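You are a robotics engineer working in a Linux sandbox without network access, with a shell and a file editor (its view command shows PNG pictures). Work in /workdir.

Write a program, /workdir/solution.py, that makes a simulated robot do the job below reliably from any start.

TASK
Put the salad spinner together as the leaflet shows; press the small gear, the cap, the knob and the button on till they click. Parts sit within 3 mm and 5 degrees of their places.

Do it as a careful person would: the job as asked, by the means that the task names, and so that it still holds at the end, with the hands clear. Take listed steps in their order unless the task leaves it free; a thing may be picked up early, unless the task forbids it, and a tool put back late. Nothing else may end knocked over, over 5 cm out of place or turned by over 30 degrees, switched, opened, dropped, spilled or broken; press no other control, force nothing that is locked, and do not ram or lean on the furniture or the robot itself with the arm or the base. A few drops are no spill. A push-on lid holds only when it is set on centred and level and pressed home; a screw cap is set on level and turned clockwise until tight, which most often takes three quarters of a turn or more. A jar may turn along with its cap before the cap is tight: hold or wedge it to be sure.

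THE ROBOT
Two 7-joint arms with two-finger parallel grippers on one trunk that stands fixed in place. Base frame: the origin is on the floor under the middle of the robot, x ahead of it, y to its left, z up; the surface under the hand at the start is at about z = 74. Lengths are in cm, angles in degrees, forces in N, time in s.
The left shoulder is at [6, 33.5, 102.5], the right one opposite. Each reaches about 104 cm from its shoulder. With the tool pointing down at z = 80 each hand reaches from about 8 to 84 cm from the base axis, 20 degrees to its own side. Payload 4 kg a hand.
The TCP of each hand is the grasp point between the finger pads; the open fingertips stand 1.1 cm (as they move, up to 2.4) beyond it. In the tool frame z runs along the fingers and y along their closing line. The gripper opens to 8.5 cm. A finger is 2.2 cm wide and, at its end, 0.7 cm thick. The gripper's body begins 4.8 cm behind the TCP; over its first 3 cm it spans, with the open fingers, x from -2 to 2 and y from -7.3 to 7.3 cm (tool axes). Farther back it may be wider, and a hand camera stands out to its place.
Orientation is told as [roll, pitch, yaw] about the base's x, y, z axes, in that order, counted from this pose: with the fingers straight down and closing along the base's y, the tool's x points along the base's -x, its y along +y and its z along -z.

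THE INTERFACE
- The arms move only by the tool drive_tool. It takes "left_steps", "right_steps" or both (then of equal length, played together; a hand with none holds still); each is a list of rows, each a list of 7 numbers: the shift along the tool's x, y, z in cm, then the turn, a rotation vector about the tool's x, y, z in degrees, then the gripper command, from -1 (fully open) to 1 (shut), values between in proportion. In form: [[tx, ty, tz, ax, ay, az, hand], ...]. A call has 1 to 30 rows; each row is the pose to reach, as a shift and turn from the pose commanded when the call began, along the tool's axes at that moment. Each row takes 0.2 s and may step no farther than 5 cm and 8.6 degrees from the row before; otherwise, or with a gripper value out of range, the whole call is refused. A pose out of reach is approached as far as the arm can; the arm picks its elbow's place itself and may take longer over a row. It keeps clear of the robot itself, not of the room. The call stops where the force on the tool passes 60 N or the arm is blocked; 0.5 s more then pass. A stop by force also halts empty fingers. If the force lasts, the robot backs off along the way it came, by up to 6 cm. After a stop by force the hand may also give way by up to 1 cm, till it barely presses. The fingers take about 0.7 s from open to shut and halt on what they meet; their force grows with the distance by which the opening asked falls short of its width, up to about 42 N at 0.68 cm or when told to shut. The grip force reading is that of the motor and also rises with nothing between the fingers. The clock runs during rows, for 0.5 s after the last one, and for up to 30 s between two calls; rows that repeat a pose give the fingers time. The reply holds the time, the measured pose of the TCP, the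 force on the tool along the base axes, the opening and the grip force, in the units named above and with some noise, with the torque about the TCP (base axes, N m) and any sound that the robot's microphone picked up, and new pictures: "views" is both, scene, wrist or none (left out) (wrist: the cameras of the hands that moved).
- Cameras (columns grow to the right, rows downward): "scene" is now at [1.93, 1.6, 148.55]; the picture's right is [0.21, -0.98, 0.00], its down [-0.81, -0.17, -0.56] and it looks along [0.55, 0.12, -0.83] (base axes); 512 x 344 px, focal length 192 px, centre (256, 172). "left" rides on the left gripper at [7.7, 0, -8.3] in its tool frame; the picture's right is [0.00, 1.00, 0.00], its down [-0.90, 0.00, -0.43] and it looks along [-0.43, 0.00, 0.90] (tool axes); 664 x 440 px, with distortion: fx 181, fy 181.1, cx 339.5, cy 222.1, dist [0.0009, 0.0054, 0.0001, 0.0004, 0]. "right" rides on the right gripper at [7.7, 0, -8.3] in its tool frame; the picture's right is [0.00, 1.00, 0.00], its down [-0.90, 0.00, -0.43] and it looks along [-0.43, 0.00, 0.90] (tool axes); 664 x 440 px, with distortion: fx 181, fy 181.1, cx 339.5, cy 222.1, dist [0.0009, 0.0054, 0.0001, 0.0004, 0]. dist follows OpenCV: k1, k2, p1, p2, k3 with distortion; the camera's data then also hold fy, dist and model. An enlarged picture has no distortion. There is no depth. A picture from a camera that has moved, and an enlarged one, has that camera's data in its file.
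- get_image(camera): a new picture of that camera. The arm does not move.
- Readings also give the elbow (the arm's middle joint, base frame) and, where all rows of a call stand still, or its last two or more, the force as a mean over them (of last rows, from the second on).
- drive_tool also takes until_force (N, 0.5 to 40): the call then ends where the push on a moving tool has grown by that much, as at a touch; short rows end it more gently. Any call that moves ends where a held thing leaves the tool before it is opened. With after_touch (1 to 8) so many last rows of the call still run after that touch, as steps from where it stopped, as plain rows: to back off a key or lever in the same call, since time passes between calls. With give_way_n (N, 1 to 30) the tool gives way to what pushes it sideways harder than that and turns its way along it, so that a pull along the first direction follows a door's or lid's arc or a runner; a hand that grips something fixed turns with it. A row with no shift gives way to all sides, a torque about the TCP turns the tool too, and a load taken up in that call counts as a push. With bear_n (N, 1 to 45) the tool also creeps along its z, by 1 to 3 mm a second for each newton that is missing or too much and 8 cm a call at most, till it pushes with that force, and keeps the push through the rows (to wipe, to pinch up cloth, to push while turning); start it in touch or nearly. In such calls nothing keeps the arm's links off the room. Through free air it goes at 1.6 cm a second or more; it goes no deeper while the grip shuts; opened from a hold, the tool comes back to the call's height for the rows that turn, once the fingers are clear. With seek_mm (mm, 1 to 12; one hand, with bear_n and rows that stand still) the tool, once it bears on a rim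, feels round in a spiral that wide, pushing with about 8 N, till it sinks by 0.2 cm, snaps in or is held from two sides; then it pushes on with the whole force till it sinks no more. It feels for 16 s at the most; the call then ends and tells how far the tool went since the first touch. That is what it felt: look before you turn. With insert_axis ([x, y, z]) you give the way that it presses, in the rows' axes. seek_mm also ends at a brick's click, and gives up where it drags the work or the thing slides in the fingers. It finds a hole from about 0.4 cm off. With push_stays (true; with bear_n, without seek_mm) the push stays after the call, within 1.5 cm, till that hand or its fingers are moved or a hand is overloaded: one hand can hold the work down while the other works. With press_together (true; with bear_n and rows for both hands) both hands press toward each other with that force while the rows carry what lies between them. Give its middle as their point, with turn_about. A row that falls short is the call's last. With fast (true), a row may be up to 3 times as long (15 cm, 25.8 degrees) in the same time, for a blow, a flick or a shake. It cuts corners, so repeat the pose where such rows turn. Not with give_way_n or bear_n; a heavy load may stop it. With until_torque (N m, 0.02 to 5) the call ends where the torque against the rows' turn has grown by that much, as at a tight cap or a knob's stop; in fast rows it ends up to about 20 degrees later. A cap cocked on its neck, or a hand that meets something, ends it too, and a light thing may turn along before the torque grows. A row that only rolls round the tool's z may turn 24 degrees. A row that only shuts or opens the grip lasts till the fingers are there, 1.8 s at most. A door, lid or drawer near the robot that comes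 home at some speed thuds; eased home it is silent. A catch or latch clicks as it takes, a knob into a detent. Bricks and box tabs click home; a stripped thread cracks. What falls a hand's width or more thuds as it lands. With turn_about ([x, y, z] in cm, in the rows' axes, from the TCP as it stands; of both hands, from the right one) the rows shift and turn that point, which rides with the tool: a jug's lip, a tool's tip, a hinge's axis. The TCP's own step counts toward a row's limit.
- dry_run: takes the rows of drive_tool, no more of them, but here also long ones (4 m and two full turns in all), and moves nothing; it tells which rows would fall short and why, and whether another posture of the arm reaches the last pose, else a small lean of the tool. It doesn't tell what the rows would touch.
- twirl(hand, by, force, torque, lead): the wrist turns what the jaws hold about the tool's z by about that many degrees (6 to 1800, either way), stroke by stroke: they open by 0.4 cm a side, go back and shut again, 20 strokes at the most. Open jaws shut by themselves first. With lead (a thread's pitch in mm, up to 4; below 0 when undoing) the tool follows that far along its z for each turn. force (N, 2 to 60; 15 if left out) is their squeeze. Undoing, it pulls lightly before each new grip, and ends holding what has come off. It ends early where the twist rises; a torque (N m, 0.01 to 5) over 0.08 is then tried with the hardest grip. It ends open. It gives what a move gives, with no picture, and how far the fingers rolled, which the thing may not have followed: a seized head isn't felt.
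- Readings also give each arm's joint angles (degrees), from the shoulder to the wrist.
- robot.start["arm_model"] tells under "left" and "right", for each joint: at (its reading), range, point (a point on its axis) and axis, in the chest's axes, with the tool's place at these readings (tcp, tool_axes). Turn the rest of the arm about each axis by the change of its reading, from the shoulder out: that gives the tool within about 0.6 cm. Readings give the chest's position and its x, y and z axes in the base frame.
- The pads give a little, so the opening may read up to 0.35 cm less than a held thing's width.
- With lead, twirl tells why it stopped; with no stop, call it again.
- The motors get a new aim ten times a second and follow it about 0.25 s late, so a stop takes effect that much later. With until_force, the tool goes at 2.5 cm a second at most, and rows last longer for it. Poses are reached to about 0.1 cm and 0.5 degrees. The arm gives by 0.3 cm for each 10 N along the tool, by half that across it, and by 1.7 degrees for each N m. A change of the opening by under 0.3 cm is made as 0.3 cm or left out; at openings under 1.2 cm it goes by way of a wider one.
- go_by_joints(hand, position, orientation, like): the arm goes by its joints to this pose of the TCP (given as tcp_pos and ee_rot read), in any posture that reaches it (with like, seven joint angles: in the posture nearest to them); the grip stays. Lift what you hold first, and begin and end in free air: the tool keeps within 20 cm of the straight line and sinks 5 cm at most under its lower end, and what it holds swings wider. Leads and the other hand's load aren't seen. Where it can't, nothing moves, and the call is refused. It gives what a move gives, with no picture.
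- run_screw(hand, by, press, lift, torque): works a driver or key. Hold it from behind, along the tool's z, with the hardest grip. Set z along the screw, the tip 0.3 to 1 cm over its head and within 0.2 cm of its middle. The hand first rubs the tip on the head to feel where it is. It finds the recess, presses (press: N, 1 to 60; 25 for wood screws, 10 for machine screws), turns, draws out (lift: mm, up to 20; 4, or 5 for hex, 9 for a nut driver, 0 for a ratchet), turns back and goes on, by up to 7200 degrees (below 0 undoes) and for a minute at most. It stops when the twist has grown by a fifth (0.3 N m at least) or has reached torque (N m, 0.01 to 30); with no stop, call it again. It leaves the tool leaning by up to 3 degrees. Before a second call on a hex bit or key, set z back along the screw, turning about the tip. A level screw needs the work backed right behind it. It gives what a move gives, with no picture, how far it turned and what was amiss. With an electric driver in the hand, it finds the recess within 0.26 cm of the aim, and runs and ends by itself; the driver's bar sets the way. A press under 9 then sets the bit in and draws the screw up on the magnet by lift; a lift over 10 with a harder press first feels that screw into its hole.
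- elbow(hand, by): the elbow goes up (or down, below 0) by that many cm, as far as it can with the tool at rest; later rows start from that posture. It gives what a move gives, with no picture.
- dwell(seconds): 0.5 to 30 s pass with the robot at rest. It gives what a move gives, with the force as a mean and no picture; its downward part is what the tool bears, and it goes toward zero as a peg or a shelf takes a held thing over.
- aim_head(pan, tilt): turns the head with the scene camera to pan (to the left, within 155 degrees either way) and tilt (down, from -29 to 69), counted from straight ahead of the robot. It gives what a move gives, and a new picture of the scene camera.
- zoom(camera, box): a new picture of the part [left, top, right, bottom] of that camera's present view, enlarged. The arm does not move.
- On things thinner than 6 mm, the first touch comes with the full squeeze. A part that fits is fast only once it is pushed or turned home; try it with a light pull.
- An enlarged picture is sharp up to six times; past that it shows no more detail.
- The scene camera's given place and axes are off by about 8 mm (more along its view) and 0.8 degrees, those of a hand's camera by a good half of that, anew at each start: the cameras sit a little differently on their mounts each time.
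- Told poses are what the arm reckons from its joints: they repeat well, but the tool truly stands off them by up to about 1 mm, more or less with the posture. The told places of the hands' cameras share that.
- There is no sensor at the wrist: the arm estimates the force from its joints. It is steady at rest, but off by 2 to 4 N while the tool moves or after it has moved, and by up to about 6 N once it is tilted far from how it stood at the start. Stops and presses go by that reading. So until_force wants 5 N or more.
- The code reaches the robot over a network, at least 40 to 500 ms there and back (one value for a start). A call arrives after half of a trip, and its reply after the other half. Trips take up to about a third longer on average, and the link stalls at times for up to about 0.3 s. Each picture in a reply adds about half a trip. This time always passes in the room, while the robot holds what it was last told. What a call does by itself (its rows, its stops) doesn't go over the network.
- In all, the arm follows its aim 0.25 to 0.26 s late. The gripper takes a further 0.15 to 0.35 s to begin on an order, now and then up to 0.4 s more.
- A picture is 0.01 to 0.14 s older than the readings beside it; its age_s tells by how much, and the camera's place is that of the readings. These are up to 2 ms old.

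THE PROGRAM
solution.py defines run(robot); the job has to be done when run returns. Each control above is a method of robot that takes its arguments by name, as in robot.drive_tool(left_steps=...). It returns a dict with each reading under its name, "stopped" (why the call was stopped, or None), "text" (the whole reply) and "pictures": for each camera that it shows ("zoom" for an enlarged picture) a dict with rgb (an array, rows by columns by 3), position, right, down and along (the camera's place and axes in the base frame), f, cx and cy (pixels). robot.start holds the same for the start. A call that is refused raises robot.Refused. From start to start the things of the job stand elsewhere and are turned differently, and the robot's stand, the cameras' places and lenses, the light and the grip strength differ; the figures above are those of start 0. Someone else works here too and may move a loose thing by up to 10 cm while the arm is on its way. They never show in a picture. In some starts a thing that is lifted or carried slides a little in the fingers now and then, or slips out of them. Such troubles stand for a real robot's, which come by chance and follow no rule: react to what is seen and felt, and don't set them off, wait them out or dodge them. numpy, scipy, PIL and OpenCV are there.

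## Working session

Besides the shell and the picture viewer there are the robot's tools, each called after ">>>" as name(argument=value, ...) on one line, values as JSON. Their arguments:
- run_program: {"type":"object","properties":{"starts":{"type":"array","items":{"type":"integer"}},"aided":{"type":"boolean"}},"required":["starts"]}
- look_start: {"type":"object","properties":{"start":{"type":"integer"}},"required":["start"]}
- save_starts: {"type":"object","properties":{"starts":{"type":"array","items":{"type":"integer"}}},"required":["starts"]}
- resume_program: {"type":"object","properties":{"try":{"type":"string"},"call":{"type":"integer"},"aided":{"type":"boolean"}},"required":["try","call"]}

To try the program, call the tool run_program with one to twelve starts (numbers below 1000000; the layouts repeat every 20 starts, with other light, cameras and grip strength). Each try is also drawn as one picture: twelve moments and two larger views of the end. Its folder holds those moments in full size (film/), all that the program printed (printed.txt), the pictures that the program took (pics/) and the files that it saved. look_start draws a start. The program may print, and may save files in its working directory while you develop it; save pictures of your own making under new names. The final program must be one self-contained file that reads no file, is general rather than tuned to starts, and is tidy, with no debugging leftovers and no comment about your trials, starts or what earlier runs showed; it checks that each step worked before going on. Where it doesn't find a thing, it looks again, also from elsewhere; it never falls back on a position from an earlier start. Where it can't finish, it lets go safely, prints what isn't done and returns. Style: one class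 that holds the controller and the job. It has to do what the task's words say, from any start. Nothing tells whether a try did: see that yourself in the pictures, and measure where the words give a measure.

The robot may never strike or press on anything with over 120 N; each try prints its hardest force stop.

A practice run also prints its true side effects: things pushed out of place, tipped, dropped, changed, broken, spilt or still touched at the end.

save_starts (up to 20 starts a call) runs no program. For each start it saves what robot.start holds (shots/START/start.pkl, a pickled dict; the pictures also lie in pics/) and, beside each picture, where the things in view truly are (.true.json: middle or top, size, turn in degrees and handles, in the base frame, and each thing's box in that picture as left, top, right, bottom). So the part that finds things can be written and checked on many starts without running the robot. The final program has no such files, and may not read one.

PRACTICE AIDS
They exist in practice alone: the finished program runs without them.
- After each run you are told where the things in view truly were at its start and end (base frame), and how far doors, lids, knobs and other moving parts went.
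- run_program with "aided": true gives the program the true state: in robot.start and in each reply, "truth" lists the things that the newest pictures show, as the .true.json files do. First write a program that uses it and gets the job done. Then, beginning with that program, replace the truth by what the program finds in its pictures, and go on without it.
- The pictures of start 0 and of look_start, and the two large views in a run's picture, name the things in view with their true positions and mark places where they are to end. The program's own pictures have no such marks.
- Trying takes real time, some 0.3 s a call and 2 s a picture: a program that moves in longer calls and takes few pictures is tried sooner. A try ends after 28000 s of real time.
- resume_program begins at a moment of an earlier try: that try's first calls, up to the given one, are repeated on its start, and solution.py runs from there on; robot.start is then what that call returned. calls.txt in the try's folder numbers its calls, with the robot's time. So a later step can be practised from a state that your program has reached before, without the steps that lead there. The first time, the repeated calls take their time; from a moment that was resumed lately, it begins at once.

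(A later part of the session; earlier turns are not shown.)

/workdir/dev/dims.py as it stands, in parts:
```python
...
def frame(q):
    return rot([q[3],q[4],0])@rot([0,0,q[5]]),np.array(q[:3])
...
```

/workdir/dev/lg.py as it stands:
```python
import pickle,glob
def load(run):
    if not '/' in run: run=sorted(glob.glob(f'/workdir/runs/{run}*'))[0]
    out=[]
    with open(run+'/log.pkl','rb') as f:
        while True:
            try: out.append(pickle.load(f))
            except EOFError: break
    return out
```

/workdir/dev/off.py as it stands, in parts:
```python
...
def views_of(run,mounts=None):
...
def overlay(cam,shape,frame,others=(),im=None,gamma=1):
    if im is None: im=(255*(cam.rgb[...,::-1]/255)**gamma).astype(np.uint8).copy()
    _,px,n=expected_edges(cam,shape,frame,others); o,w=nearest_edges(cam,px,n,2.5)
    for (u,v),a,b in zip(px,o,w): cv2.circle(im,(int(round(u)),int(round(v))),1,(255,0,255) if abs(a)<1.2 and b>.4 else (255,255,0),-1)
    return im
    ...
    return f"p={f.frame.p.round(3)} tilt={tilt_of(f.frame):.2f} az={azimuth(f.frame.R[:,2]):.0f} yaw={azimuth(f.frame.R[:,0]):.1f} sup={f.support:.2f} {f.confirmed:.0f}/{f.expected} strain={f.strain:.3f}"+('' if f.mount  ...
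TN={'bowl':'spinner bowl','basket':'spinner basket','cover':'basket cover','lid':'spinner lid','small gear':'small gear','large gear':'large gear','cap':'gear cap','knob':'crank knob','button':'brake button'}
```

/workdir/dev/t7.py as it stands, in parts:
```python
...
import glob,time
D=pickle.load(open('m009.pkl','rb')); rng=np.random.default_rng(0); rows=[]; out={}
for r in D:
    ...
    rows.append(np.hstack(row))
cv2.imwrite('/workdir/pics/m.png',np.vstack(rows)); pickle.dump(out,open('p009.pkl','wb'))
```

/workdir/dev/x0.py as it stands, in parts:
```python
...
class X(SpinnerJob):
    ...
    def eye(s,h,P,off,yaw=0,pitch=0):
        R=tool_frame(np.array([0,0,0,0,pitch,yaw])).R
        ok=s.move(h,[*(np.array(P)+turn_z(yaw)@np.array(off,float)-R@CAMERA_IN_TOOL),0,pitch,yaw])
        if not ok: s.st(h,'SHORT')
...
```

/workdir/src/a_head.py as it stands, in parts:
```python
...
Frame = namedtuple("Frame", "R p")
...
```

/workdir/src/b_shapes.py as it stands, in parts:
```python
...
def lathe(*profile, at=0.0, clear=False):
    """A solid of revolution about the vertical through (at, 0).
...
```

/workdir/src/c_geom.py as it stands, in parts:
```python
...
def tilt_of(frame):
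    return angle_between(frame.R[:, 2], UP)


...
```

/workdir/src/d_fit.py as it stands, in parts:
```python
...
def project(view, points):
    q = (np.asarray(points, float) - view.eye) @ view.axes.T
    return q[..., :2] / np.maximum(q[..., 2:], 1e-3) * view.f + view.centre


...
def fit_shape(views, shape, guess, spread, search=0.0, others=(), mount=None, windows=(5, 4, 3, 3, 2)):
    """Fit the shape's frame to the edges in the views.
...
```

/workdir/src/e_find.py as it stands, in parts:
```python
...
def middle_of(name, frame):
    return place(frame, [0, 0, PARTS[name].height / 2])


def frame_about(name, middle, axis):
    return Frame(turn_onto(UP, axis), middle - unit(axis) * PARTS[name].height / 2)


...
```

View /workdir/pics/m.png

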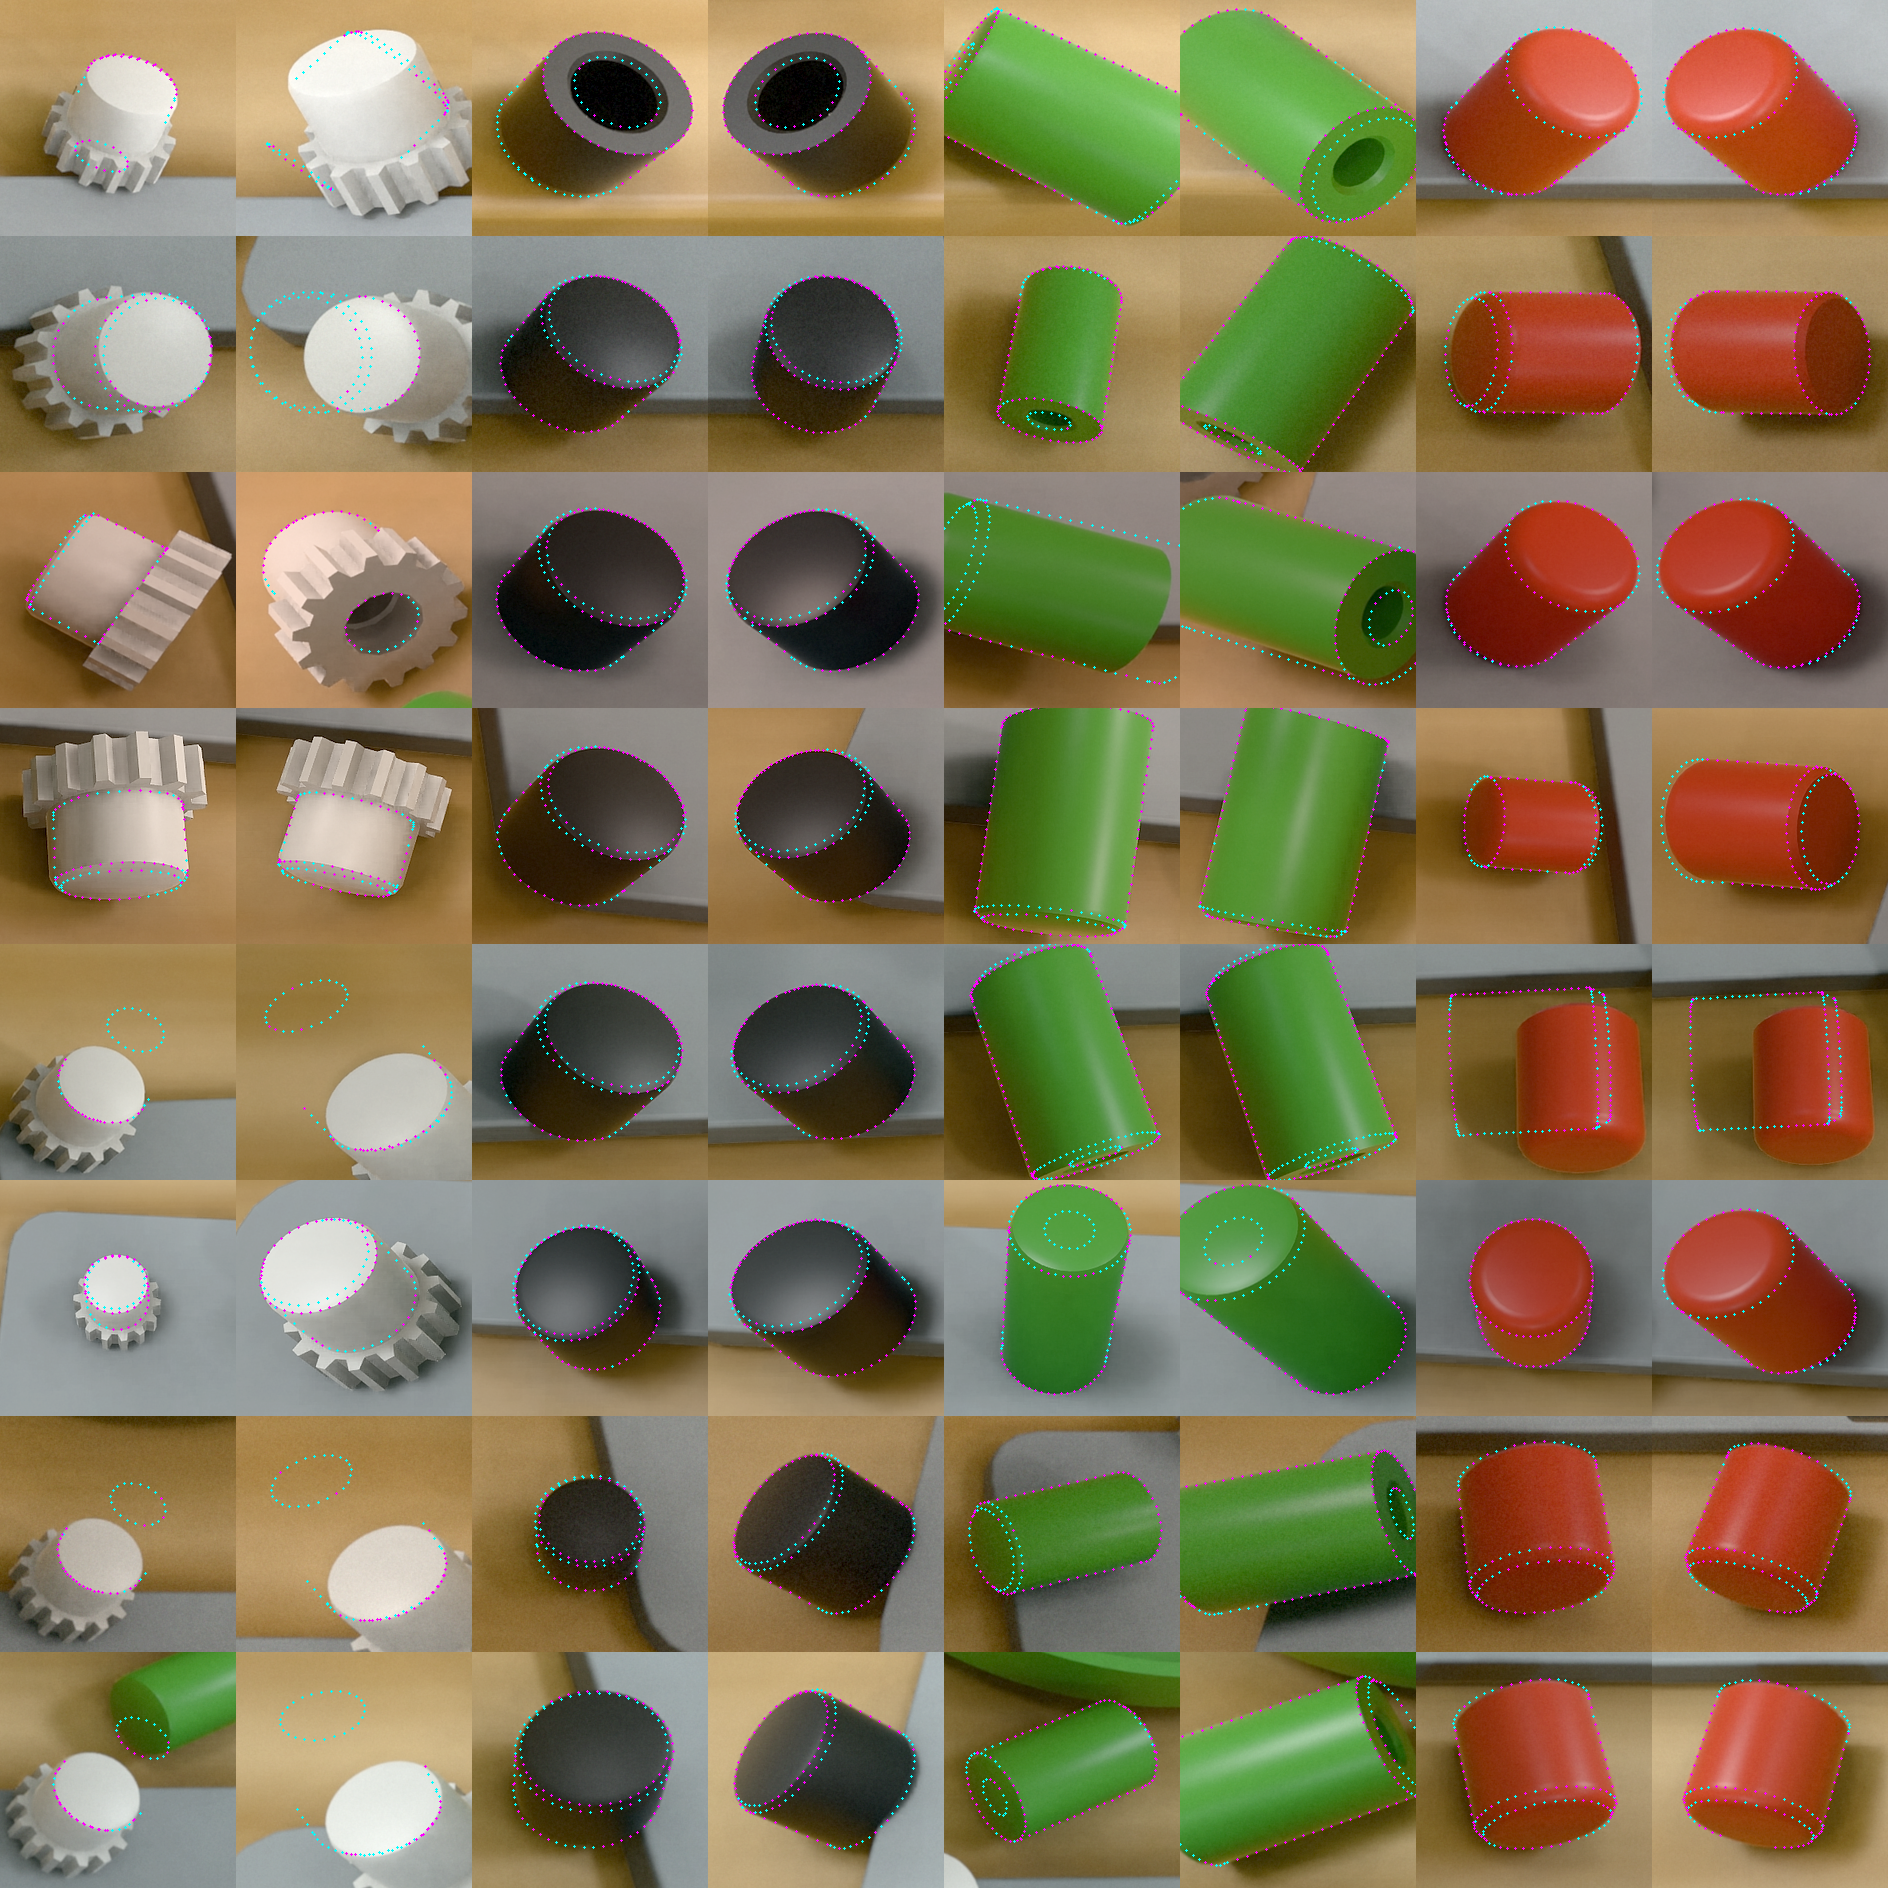

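```bash
cd /workdir/dev; cat > t8.py <<'E'
from off import *
from scipy.optimize import minimize
D=pickle.load(open('m009.pkl','rb')); P=pickle.load(open('p009.pkl','rb'))
VV={r:views_of(r,{'right':D[r]}) for r in D}
def get(s,name,flip=False):
    r=[k for k in D if k.endswith(str(s))][0]; R,p,n=P[r,name]; V=VV[r]; ns=sorted(V); f=Frame(R,p)
    if flip: f=frame_about(name,middle_of(name,f),-R[:,2])
    return [V[n],V[ns[ns.index(n)+1]]],f
def opt(name,mk,x0,S):
    def ev(x,upd=False):
        sh=mk(*x); tot=0
        for i,(vs,f) in enumerate(S):
            ft=fit_shape(vs,sh,f,(.2,.2,.2,5,1e-3),windows=(6,4,3) if upd else (3,2)); tot+=ft.confirmed
            if upd: S[i]=(vs,ft.frame); print('   ',f"{ft.support:.2f} tilt {tilt_of(ft.frame):.1f} z {ft.frame.p[2]:.2f}",end='')
        if upd: print()
        return tot
    x=np.array(x0,float); ev(x,True)
    for step in (.03,.015):
        for i in range(len(x)):
            c=[x+np.eye(len(x))[i]*step*k for k in (-2,-1,0,1,2)]; sc=[ev(y) for y in c]; x=c[int(np.argmax(sc))]
        print(name,x.round(3),ev(x,True))
    return mk(*x),S
res={}
res['cap']=opt('cap',lambda r,h,rc,c:[lathe((0,1),(rc-c,1,0),(rc-c,c),(rc,0),(r,0),(r,h),(0,1.5))],[1.1,1.33,.73,.1],[get(s,'cap') for s in (24,27,28,30,33,34,36)])
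res['knob']=opt('knob',lambda r,h,rc,c:[lathe((0,1),(rc-c,1,0),(rc-c,c),(rc,0),(r,0),(r,h),(0,3.4))],[1.05,3.25,.53,.1],[get(24,'knob',1),get(27,'knob'),get(30,'knob'),get(33,'knob',1),get(34,'knob'),get(36,'knob',1)])
res['button']=opt('button',lambda r,c,cz,q:[lathe((0,0),(r-c,0),(r,cz),(r,2.2-q),(r-.134*q,2.2-.5*q,0),(r-.5*q,2.2-.134*q,0),(r-q,2.2,0),(0,2.2))],[1,.12,.12,.3],[get(24,'button',1),get(27,'button',1),get(28,'button',1),get(30,'button',1),get(33,'button',1),get(34,'button'),get(36,'button')])
res['small gear']=opt('small gear',lambda r,h,rc,t:[lathe((0,1.3),(rc,1.3,0),(rc,0),(1.15,0,0),(1.15,t,0),(r,t),(r,h),(0,2.1))],[.9,2.0,.58,.8],[get(s,'small gear') for s in (28,30,33)])
rows=[]
for name,(sh,S) in res.items():
    row=[]
    for vs,f in (S*2)[:3]:
        for v in vs:
            im=overlay(v,sh,f,gamma=.7); u,w=project(v,middle_of(name,f)).astype(int); row.append(np.pad(im,((200,200),(200,200),(0,0)))[w+80:w+320,u+80:u+320][::-1,::-1])
    rows.append(np.hstack(row))
cv2.imwrite('/workdir/pics/m.png',cv2.resize(np.vstack(rows),None,fx=1.35,fy=1.35))
E
time python3 t8.py
```

```text
    0.77 tilt 179.7 z 75.55    0.47 tilt 5.5 z 74.59    0.44 tilt 4.6 z 74.74    0.43 tilt 3.6 z 74.74    0.51 tilt 5.9 z 74.59    0.43 tilt 21.5 z 74.27    0.46 tilt 25.1 z 74.40
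    0.70 tilt 179.4 z 75.53    0.59 tilt 4.0 z 74.54    0.58 tilt 3.5 z 74.67    0.55 tilt 3.7 z 74.66    0.57 tilt 4.3 z 74.52    0.42 tilt 22.6 z 74.23    0.49 tilt 24.3 z 74.39
cap [1.1  1.39 0.73 0.1 ] 813.9352753629285
    0.67 tilt 179.5 z 75.57    0.70 tilt 3.2 z 74.60    0.67 tilt 2.8 z 74.67    0.65 tilt 3.0 z 74.66    0.65 tilt 3.5 z 74.58    0.36 tilt 23.0 z 74.24    0.53 tilt 24.6 z 74.42
cap [1.085 1.42  0.745 0.1  ] 868.0351164617858
    0.66 tilt 90.2 z 75.03    0.76 tilt 90.0 z 75.00    0.66 tilt 111.2 z 76.09    0.62 tilt 0.1 z 74.70    0.61 tilt 89.7 z 75.78    0.37 tilt 90.4 z 74.96
    0.60 tilt 90.9 z 75.05    0.81 tilt 90.1 z 75.00    0.62 tilt 111.7 z 76.15    0.65 tilt 0.2 z 74.63    0.65 tilt 90.3 z 75.74    0.33 tilt 92.4 z 74.99
knob [1.05 3.31 0.53 0.1 ] 976.116476366882
    0.71 tilt 91.0 z 75.09    0.77 tilt 90.3 z 75.04    0.69 tilt 111.6 z 76.19    0.68 tilt 1.5 z 74.62    0.71 tilt 90.5 z 75.77    0.34 tilt 92.1 z 75.03
knob [1.035 3.325 0.53  0.1  ] 1004.776688419634
    0.37 tilt 0.1 z 74.53    0.30 tilt 88.1 z 74.92    0.29 tilt 2.1 z 74.53    0.40 tilt 87.4 z 74.89    0.35 tilt 0.7 z 74.54    0.60 tilt 91.5 z 75.03    0.57 tilt 91.5 z 75.02
    0.33 tilt 0.2 z 74.56    0.35 tilt 86.2 z 74.84    0.29 tilt 2.6 z 74.51    0.41 tilt 85.9 z 74.89    0.67 tilt 0.9 z 74.65    0.53 tilt 91.5 z 75.03    0.55 tilt 91.2 z 75.01
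button [1.   0.09 0.15 0.3 ] 635.7322168406139
    0.35 tilt 0.3 z 74.57    0.34 tilt 85.5 z 74.84    0.30 tilt 2.8 z 74.48    0.50 tilt 84.4 z 74.89    0.73 tilt 0.8 z 74.64    0.56 tilt 91.5 z 75.03    0.58 tilt 91.3 z 75.01
button [1.    0.12  0.15  0.285] 656.6433071105828
    0.51 tilt 97.9 z 75.26    0.55 tilt 101.5 z 75.30    0.59 tilt 1.9 z 74.84
    0.57 tilt 98.7 z 75.24    0.49 tilt 99.9 z 75.22    0.55 tilt 3.1 z 74.71
small gear [0.93 2.   0.58 0.8 ] 230.4532615707284
    0.64 tilt 98.7 z 75.25    0.56 tilt 99.0 z 75.19    0.60 tilt 2.8 z 74.82
small gear [0.915 2.    0.565 0.77 ] 249.59582843581305
real	0m7.998s
user	0m7.397s
sys	0m0.784s
```

View /workdir/pics/m.png

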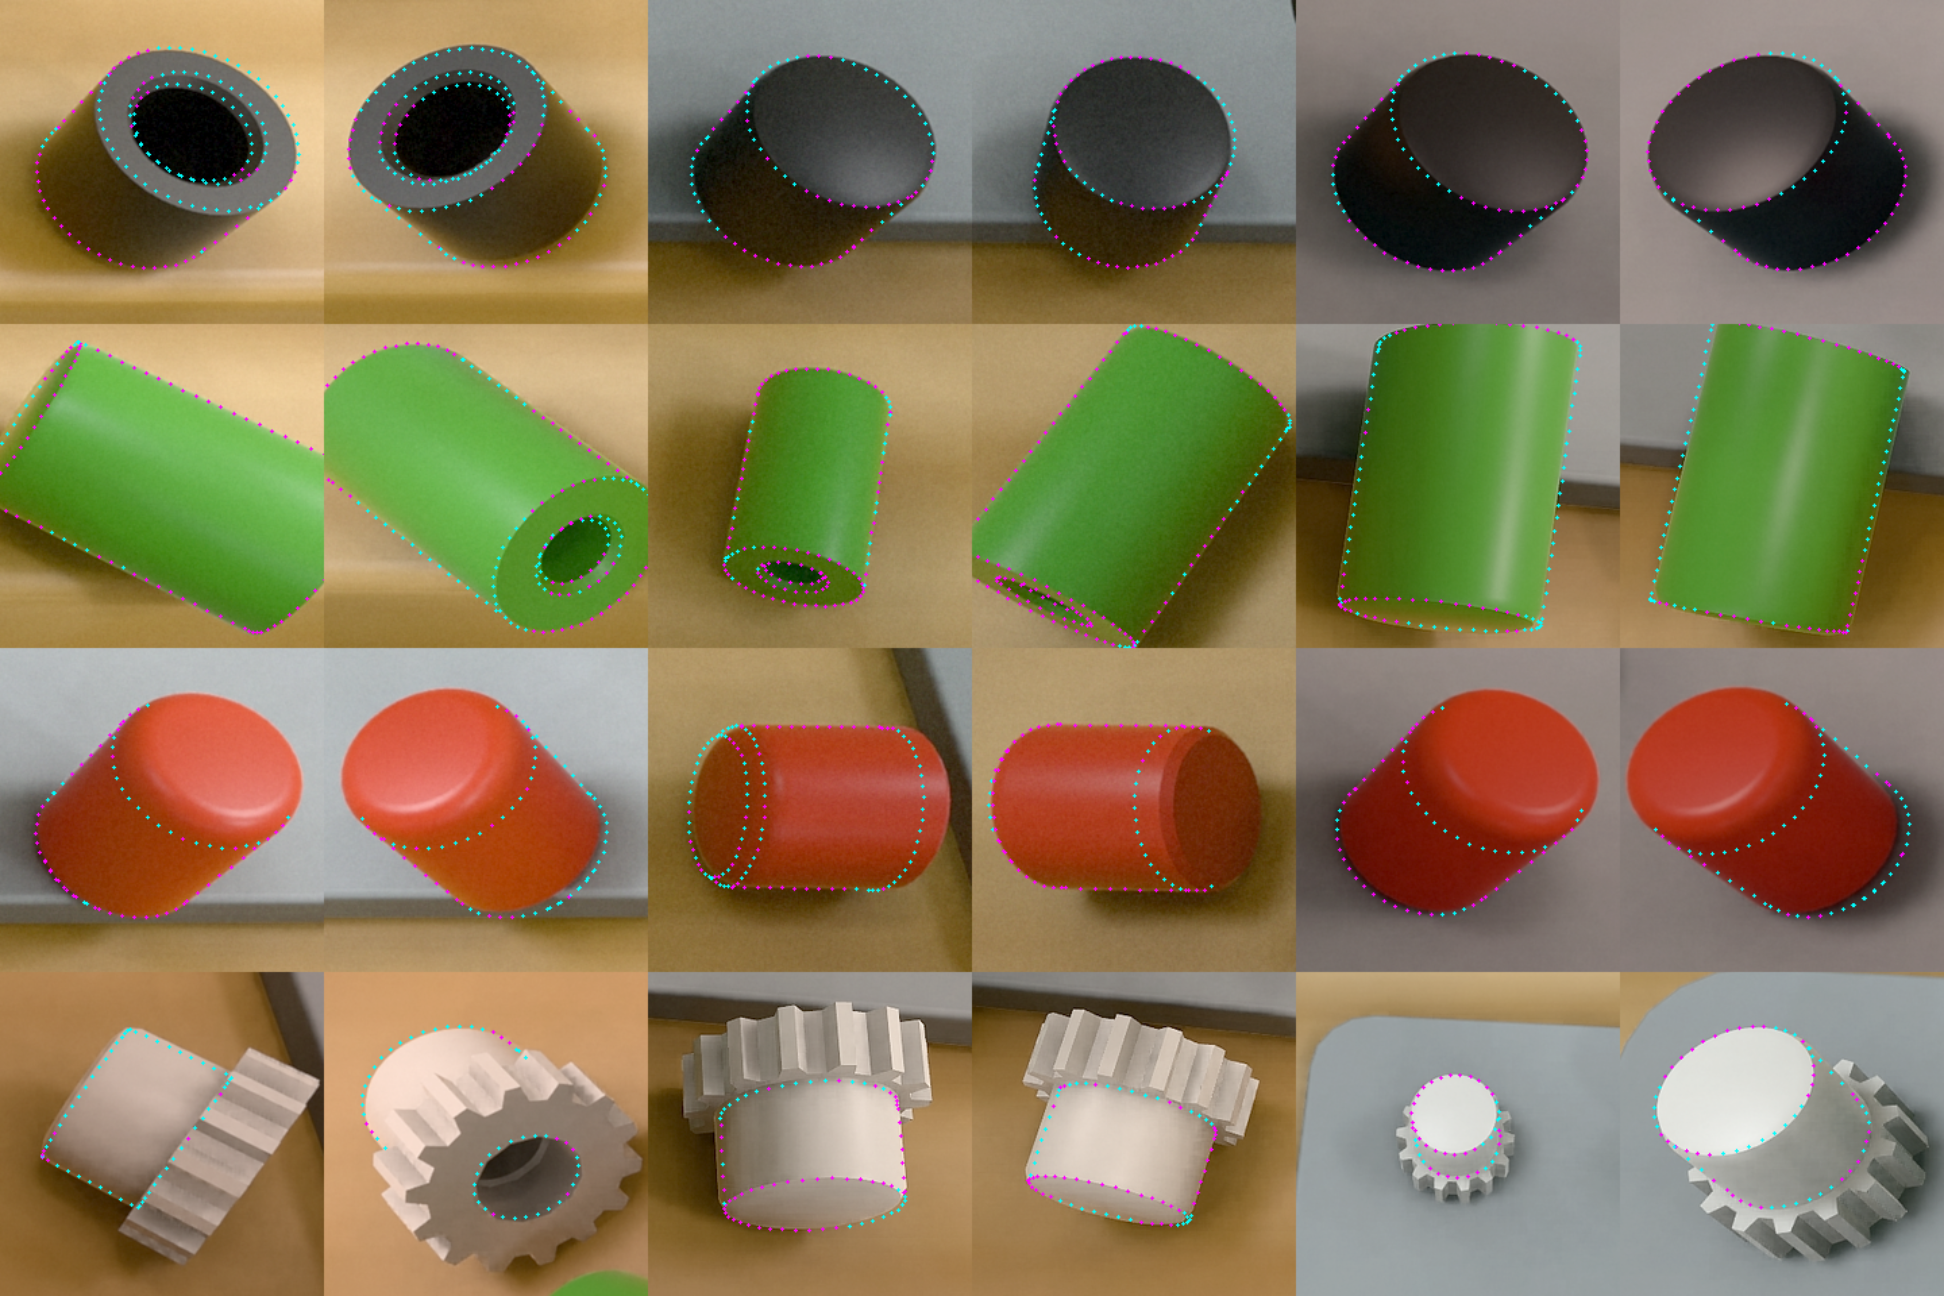

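```bash
cd /workdir; ls; ls dev src runs; cat src/a_head.py src/b_shapes.py src/c_geom.py
```

```text
__pycache__
dev
lay.py
pics
runs
shots
solution.py
src
start0
dev:
base0.py
build.sh
d2.py
d3.py
d4.py
dims.py
e1.py
e2.py
e3.py
e4.py
geo0.py
lg.py
m005.pkl
m009.pkl
mont.py
off.py
p009.pkl
rec.py
t1.py
t2.py
t3.py
t4.py
t5.py
t6.py
t7.py
t8.py
x0.py
x1.py
x2.py
xd.py

runs:
002_start0
003_start0
004_start0
005_start0
006_start0
007_start0
008_start0
009_start24
009_start27
009_start28
009_start30
009_start31
009_start33
009_start34
009_start36

src:
a_head.py
b_shapes.py
c_geom.py
d_fit.py
e_find.py
m_motion.py
"""Assemble the salad spinner: basket, cover, lid, two gears, cap, knob and button.

Every part is modelled as a few solids of revolution.  A part is first found by its colour or its
rings, then measured by fitting the model's edges to enlarged pictures of the hand cameras.
Lengths are in cm, forces in N.  A tool pose is [x, y, z, roll, pitch, yaw] with angles in degrees.
"""
from collections import namedtuple
from types import SimpleNamespace

import cv2
import numpy as np
from scipy.spatial.transform import Rotation

Frame = namedtuple("Frame", "R p")

# ---------------------------------------------------------------------------------------- robot
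TABLE = 74.0
UP = np.array([0.0, 0.0, 1.0])
TOOL_DOWN = np.diag([-1.0, 1.0, -1.0])
SHOULDER = {"left": np.array([6.0, 33.5]), "right": np.array([6.0, -33.5])}
SIDE = {"left": 1.0, "right": -1.0}
FULL_OPENING = 8.5
PAD_HALF_WIDTH = 1.1
PAD_LENGTH = 3.8
CAMERA_IN_TOOL = np.array([7.7, 0.0, -8.3])
MAX_ZOOM = 6.0
MAP_BORDER = 110
MAP_SCALE = 4

# ---------------------------------------------------------------------------------------- parts
def lathe(*profile, at=0.0, clear=False):
    """A solid of revolution about the vertical through (at, 0).

    The profile lists (radius, height) with the material on its left.  A corner given with a
    third entry shows no usable edge in pictures.  A clear solid hides nothing.
    """
    corners = np.array([c[:2] for c in profile], float)
    shown = np.array([len(c) == 2 and c[0] > 0 for c in profile])
    return SimpleNamespace(corners=corners, shown=shown, at=np.array([at, 0.0, 0.0]), clear=clear)


POST_X, SOCKET_X, PIN_X = 5.0, -5.5, 2.65
SHAPES = {
    "bowl": [
        lathe((1.8, 0.4, 0), (1.8, 0.9), (0.45, 0.9), (0.45, 1.98), (0.15, 2.28), (0, 2.28)),
        lathe((5.8, 0.0), (6.8, 0.0, 0), (6.8, 0.45), (9.2, 10.6), (8.9, 10.6), clear=True)],
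    "basket": [
        lathe((0, 0), (6.0, 0), (7.78, 8.0), (7.46, 8.0), (5.8, 0.6, 0), (1.1, 0.6, 0), (1.1, 7.56),
              (0.5, 7.56), (0.5, 11.2), (0.3, 11.4), (0, 11.4))],
    "cover": [
        lathe((0.57, 0, 0), (7.9, 0, 0), (7.9, 0.25), (1.5, 0.25), (1.5, 1.4), (0.57, 1.4),
              (0.57, 0, 0))],
    "lid": [
        lathe((0.6, 0.8, 0), (8.8, 0.8, 0), (9.6, 0.8), (9.6, 2.3), (9.25, 2.3), (9.25, 1.1),
              (0.6, 1.1), (0.6, 0.8, 0)),
        lathe((0.6, 1.1), (0.6, 3.75), (0.45, 3.9), (0, 3.9), at=POST_X),
        lathe((1.4, 1.1), (1.4, 1.8), (1.04, 1.8), (1.04, 1.1), (0, 1.1), at=SOCKET_X)],
    "large gear": [
        lathe((0.65, 0, 0), (3.8, 0, 0), (3.8, 0.8, 0), (1.35, 0.8), (1.35, 1.8), (0.65, 1.8),
              (0.65, 0, 0)),
        lathe((0.4, 0.8), (0.4, 2.15), (0.25, 2.3), (0, 2.3), at=PIN_X)],
    "small gear": [
        lathe((0, 1.3), (0.53, 1.3, 0), (0.53, 0), (1.15, 0, 0), (1.15, 0.8, 0), (0.9, 0.8),
              (0.9, 2.0), (0.82, 2.1), (0, 2.1))],
    "cap": [
        lathe((0, 1.0), (0.63, 1.0, 0), (0.63, 0), (1.1, 0), (1.1, 1.42), (1.02, 1.5), (0, 1.5))],
    "knob": [
        lathe((0, 1.5), (0.43, 1.5, 0), (0.43, 0), (1.05, 0), (1.05, 3.28), (0.93, 3.4), (0, 3.4))],
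    "button": [
        lathe((0, 0), (1.0, 0), (1.0, 1.95), (0.9, 2.13), (0.75, 2.2, 0), (0, 2.2))],
}

Part = namedtuple("Part", "colour patch patch_height radius height")
PARTS = {
    "bowl": Part("white", 1.5, 0.9, 9.2, 10.6),
    "basket": Part("grey", 8.3, 4.8, 7.8, 11.4),
    "cover": Part("yellow", 7.0, 0.3, 7.9, 1.4),
    "lid": Part("green", 8.5, 1.7, 9.6, 3.9),
    "small gear": Part("white", 1.0, 1.9, 1.3, 2.1),
    "large gear": Part("white", 3.3, 1.5, 3.9, 2.3),
    "cap": Part("black", 1.1, 1.2, 1.1, 1.5),
    "knob": Part("green", 1.3, 1.4, 1.05, 3.4),
    "button": Part("red", 1.1, 1.4, 1.0, 2.2),
}

# ------------------------------------------------------------------------------------- geometry
def unit(v):
    return np.asarray(v, float) / np.linalg.norm(v)


def wrap(angle):
    return (angle + 180.0) % 360.0 - 180.0


def heading(degrees):
    return np.array([np.cos(np.radians(degrees)), np.sin(np.radians(degrees)), 0.0])


def azimuth(v):
    return np.degrees(np.arctan2(v[1], v[0]))


def angle_between(a, b):
    return np.degrees(np.arccos(np.clip(np.dot(unit(a), unit(b)), -1.0, 1.0)))


def turn(rotvec):
    return cv2.Rodrigues(np.asarray(rotvec, float))[0]


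def turn_z(degrees):
    return turn(UP * np.radians(degrees))


def turn_onto(a, b):
    """The smallest rotation that takes direction a to direction b."""
    axis = np.cross(a, b)
    if np.linalg.norm(axis) < 1e-9:
        axis = np.cross(a, [0.6, 0.8, 0.0])
    return turn(unit(axis) * np.radians(angle_between(a, b)))


def upright(x, y, z, yaw=0.0):
    return Frame(turn_z(yaw), np.array([x, y, z], float))


def compose(a, b):
    return Frame(a.R @ b.R, a.p + a.R @ b.p)


def inverse(a):
    return Frame(a.R.T, -a.R.T @ a.p)


def place(frame, points):
    return np.asarray(points, float) @ frame.R.T + frame.p


def local(frame, points):
    return (np.asarray(points, float) - frame.p) @ frame.R


def tilt_of(frame):
    return angle_between(frame.R[:, 2], UP)


def tool_frame(pose):
    R = Rotation.from_euler("xyz", pose[3:], degrees=True).as_matrix() @ TOOL_DOWN
    return Frame(R, np.array(pose[:3], float))


def tip_depth(opening):
    """How far the fingertips stand beyond the TCP."""
    return np.sqrt(5.71 ** 2 - (opening / 2 - 0.5) ** 2) - 3.21


def hand_boxes(opening):
    """The hand as boxes [low corner, high corner] in the tool frame; the pads come first."""
    y, z = opening / 2, tip_depth(opening)
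    layers = [(PAD_HALF_WIDTH, y, y + 0.72, z - PAD_LENGTH, z),
              (1.0, y, y + 1.35, z - 4.3, z - 0.6),
              (1.5, y, y + 3.3, z - 6.5, z - 4.2),
              (1.9, y, min(y + 5.5, 7.5), -9.5, z - 6.5)]
    boxes = []
    for half, inner, outer, back, front in layers:
        boxes += [[(-half, inner, back), (half, outer, front)],
                  [(-half, -outer, back), (half, -inner, front)]]
    boxes += [[(-2.0, -4.2, -10.0), (2.0, 4.2, -4.8)],
              [(-3.8, -3.8, -16.0), (3.8, 3.8, -10.0)],
              [(6.2, -1.4, -11.6), (9.8, 1.4, -8.2)],
              [(3.0, -4.8, -17.5), (8.0, 4.8, -13.7)],
              [(-4.7, -4.7, -35.0), (4.7, 4.7, -16.0)]]
    return np.array(boxes, float)
```

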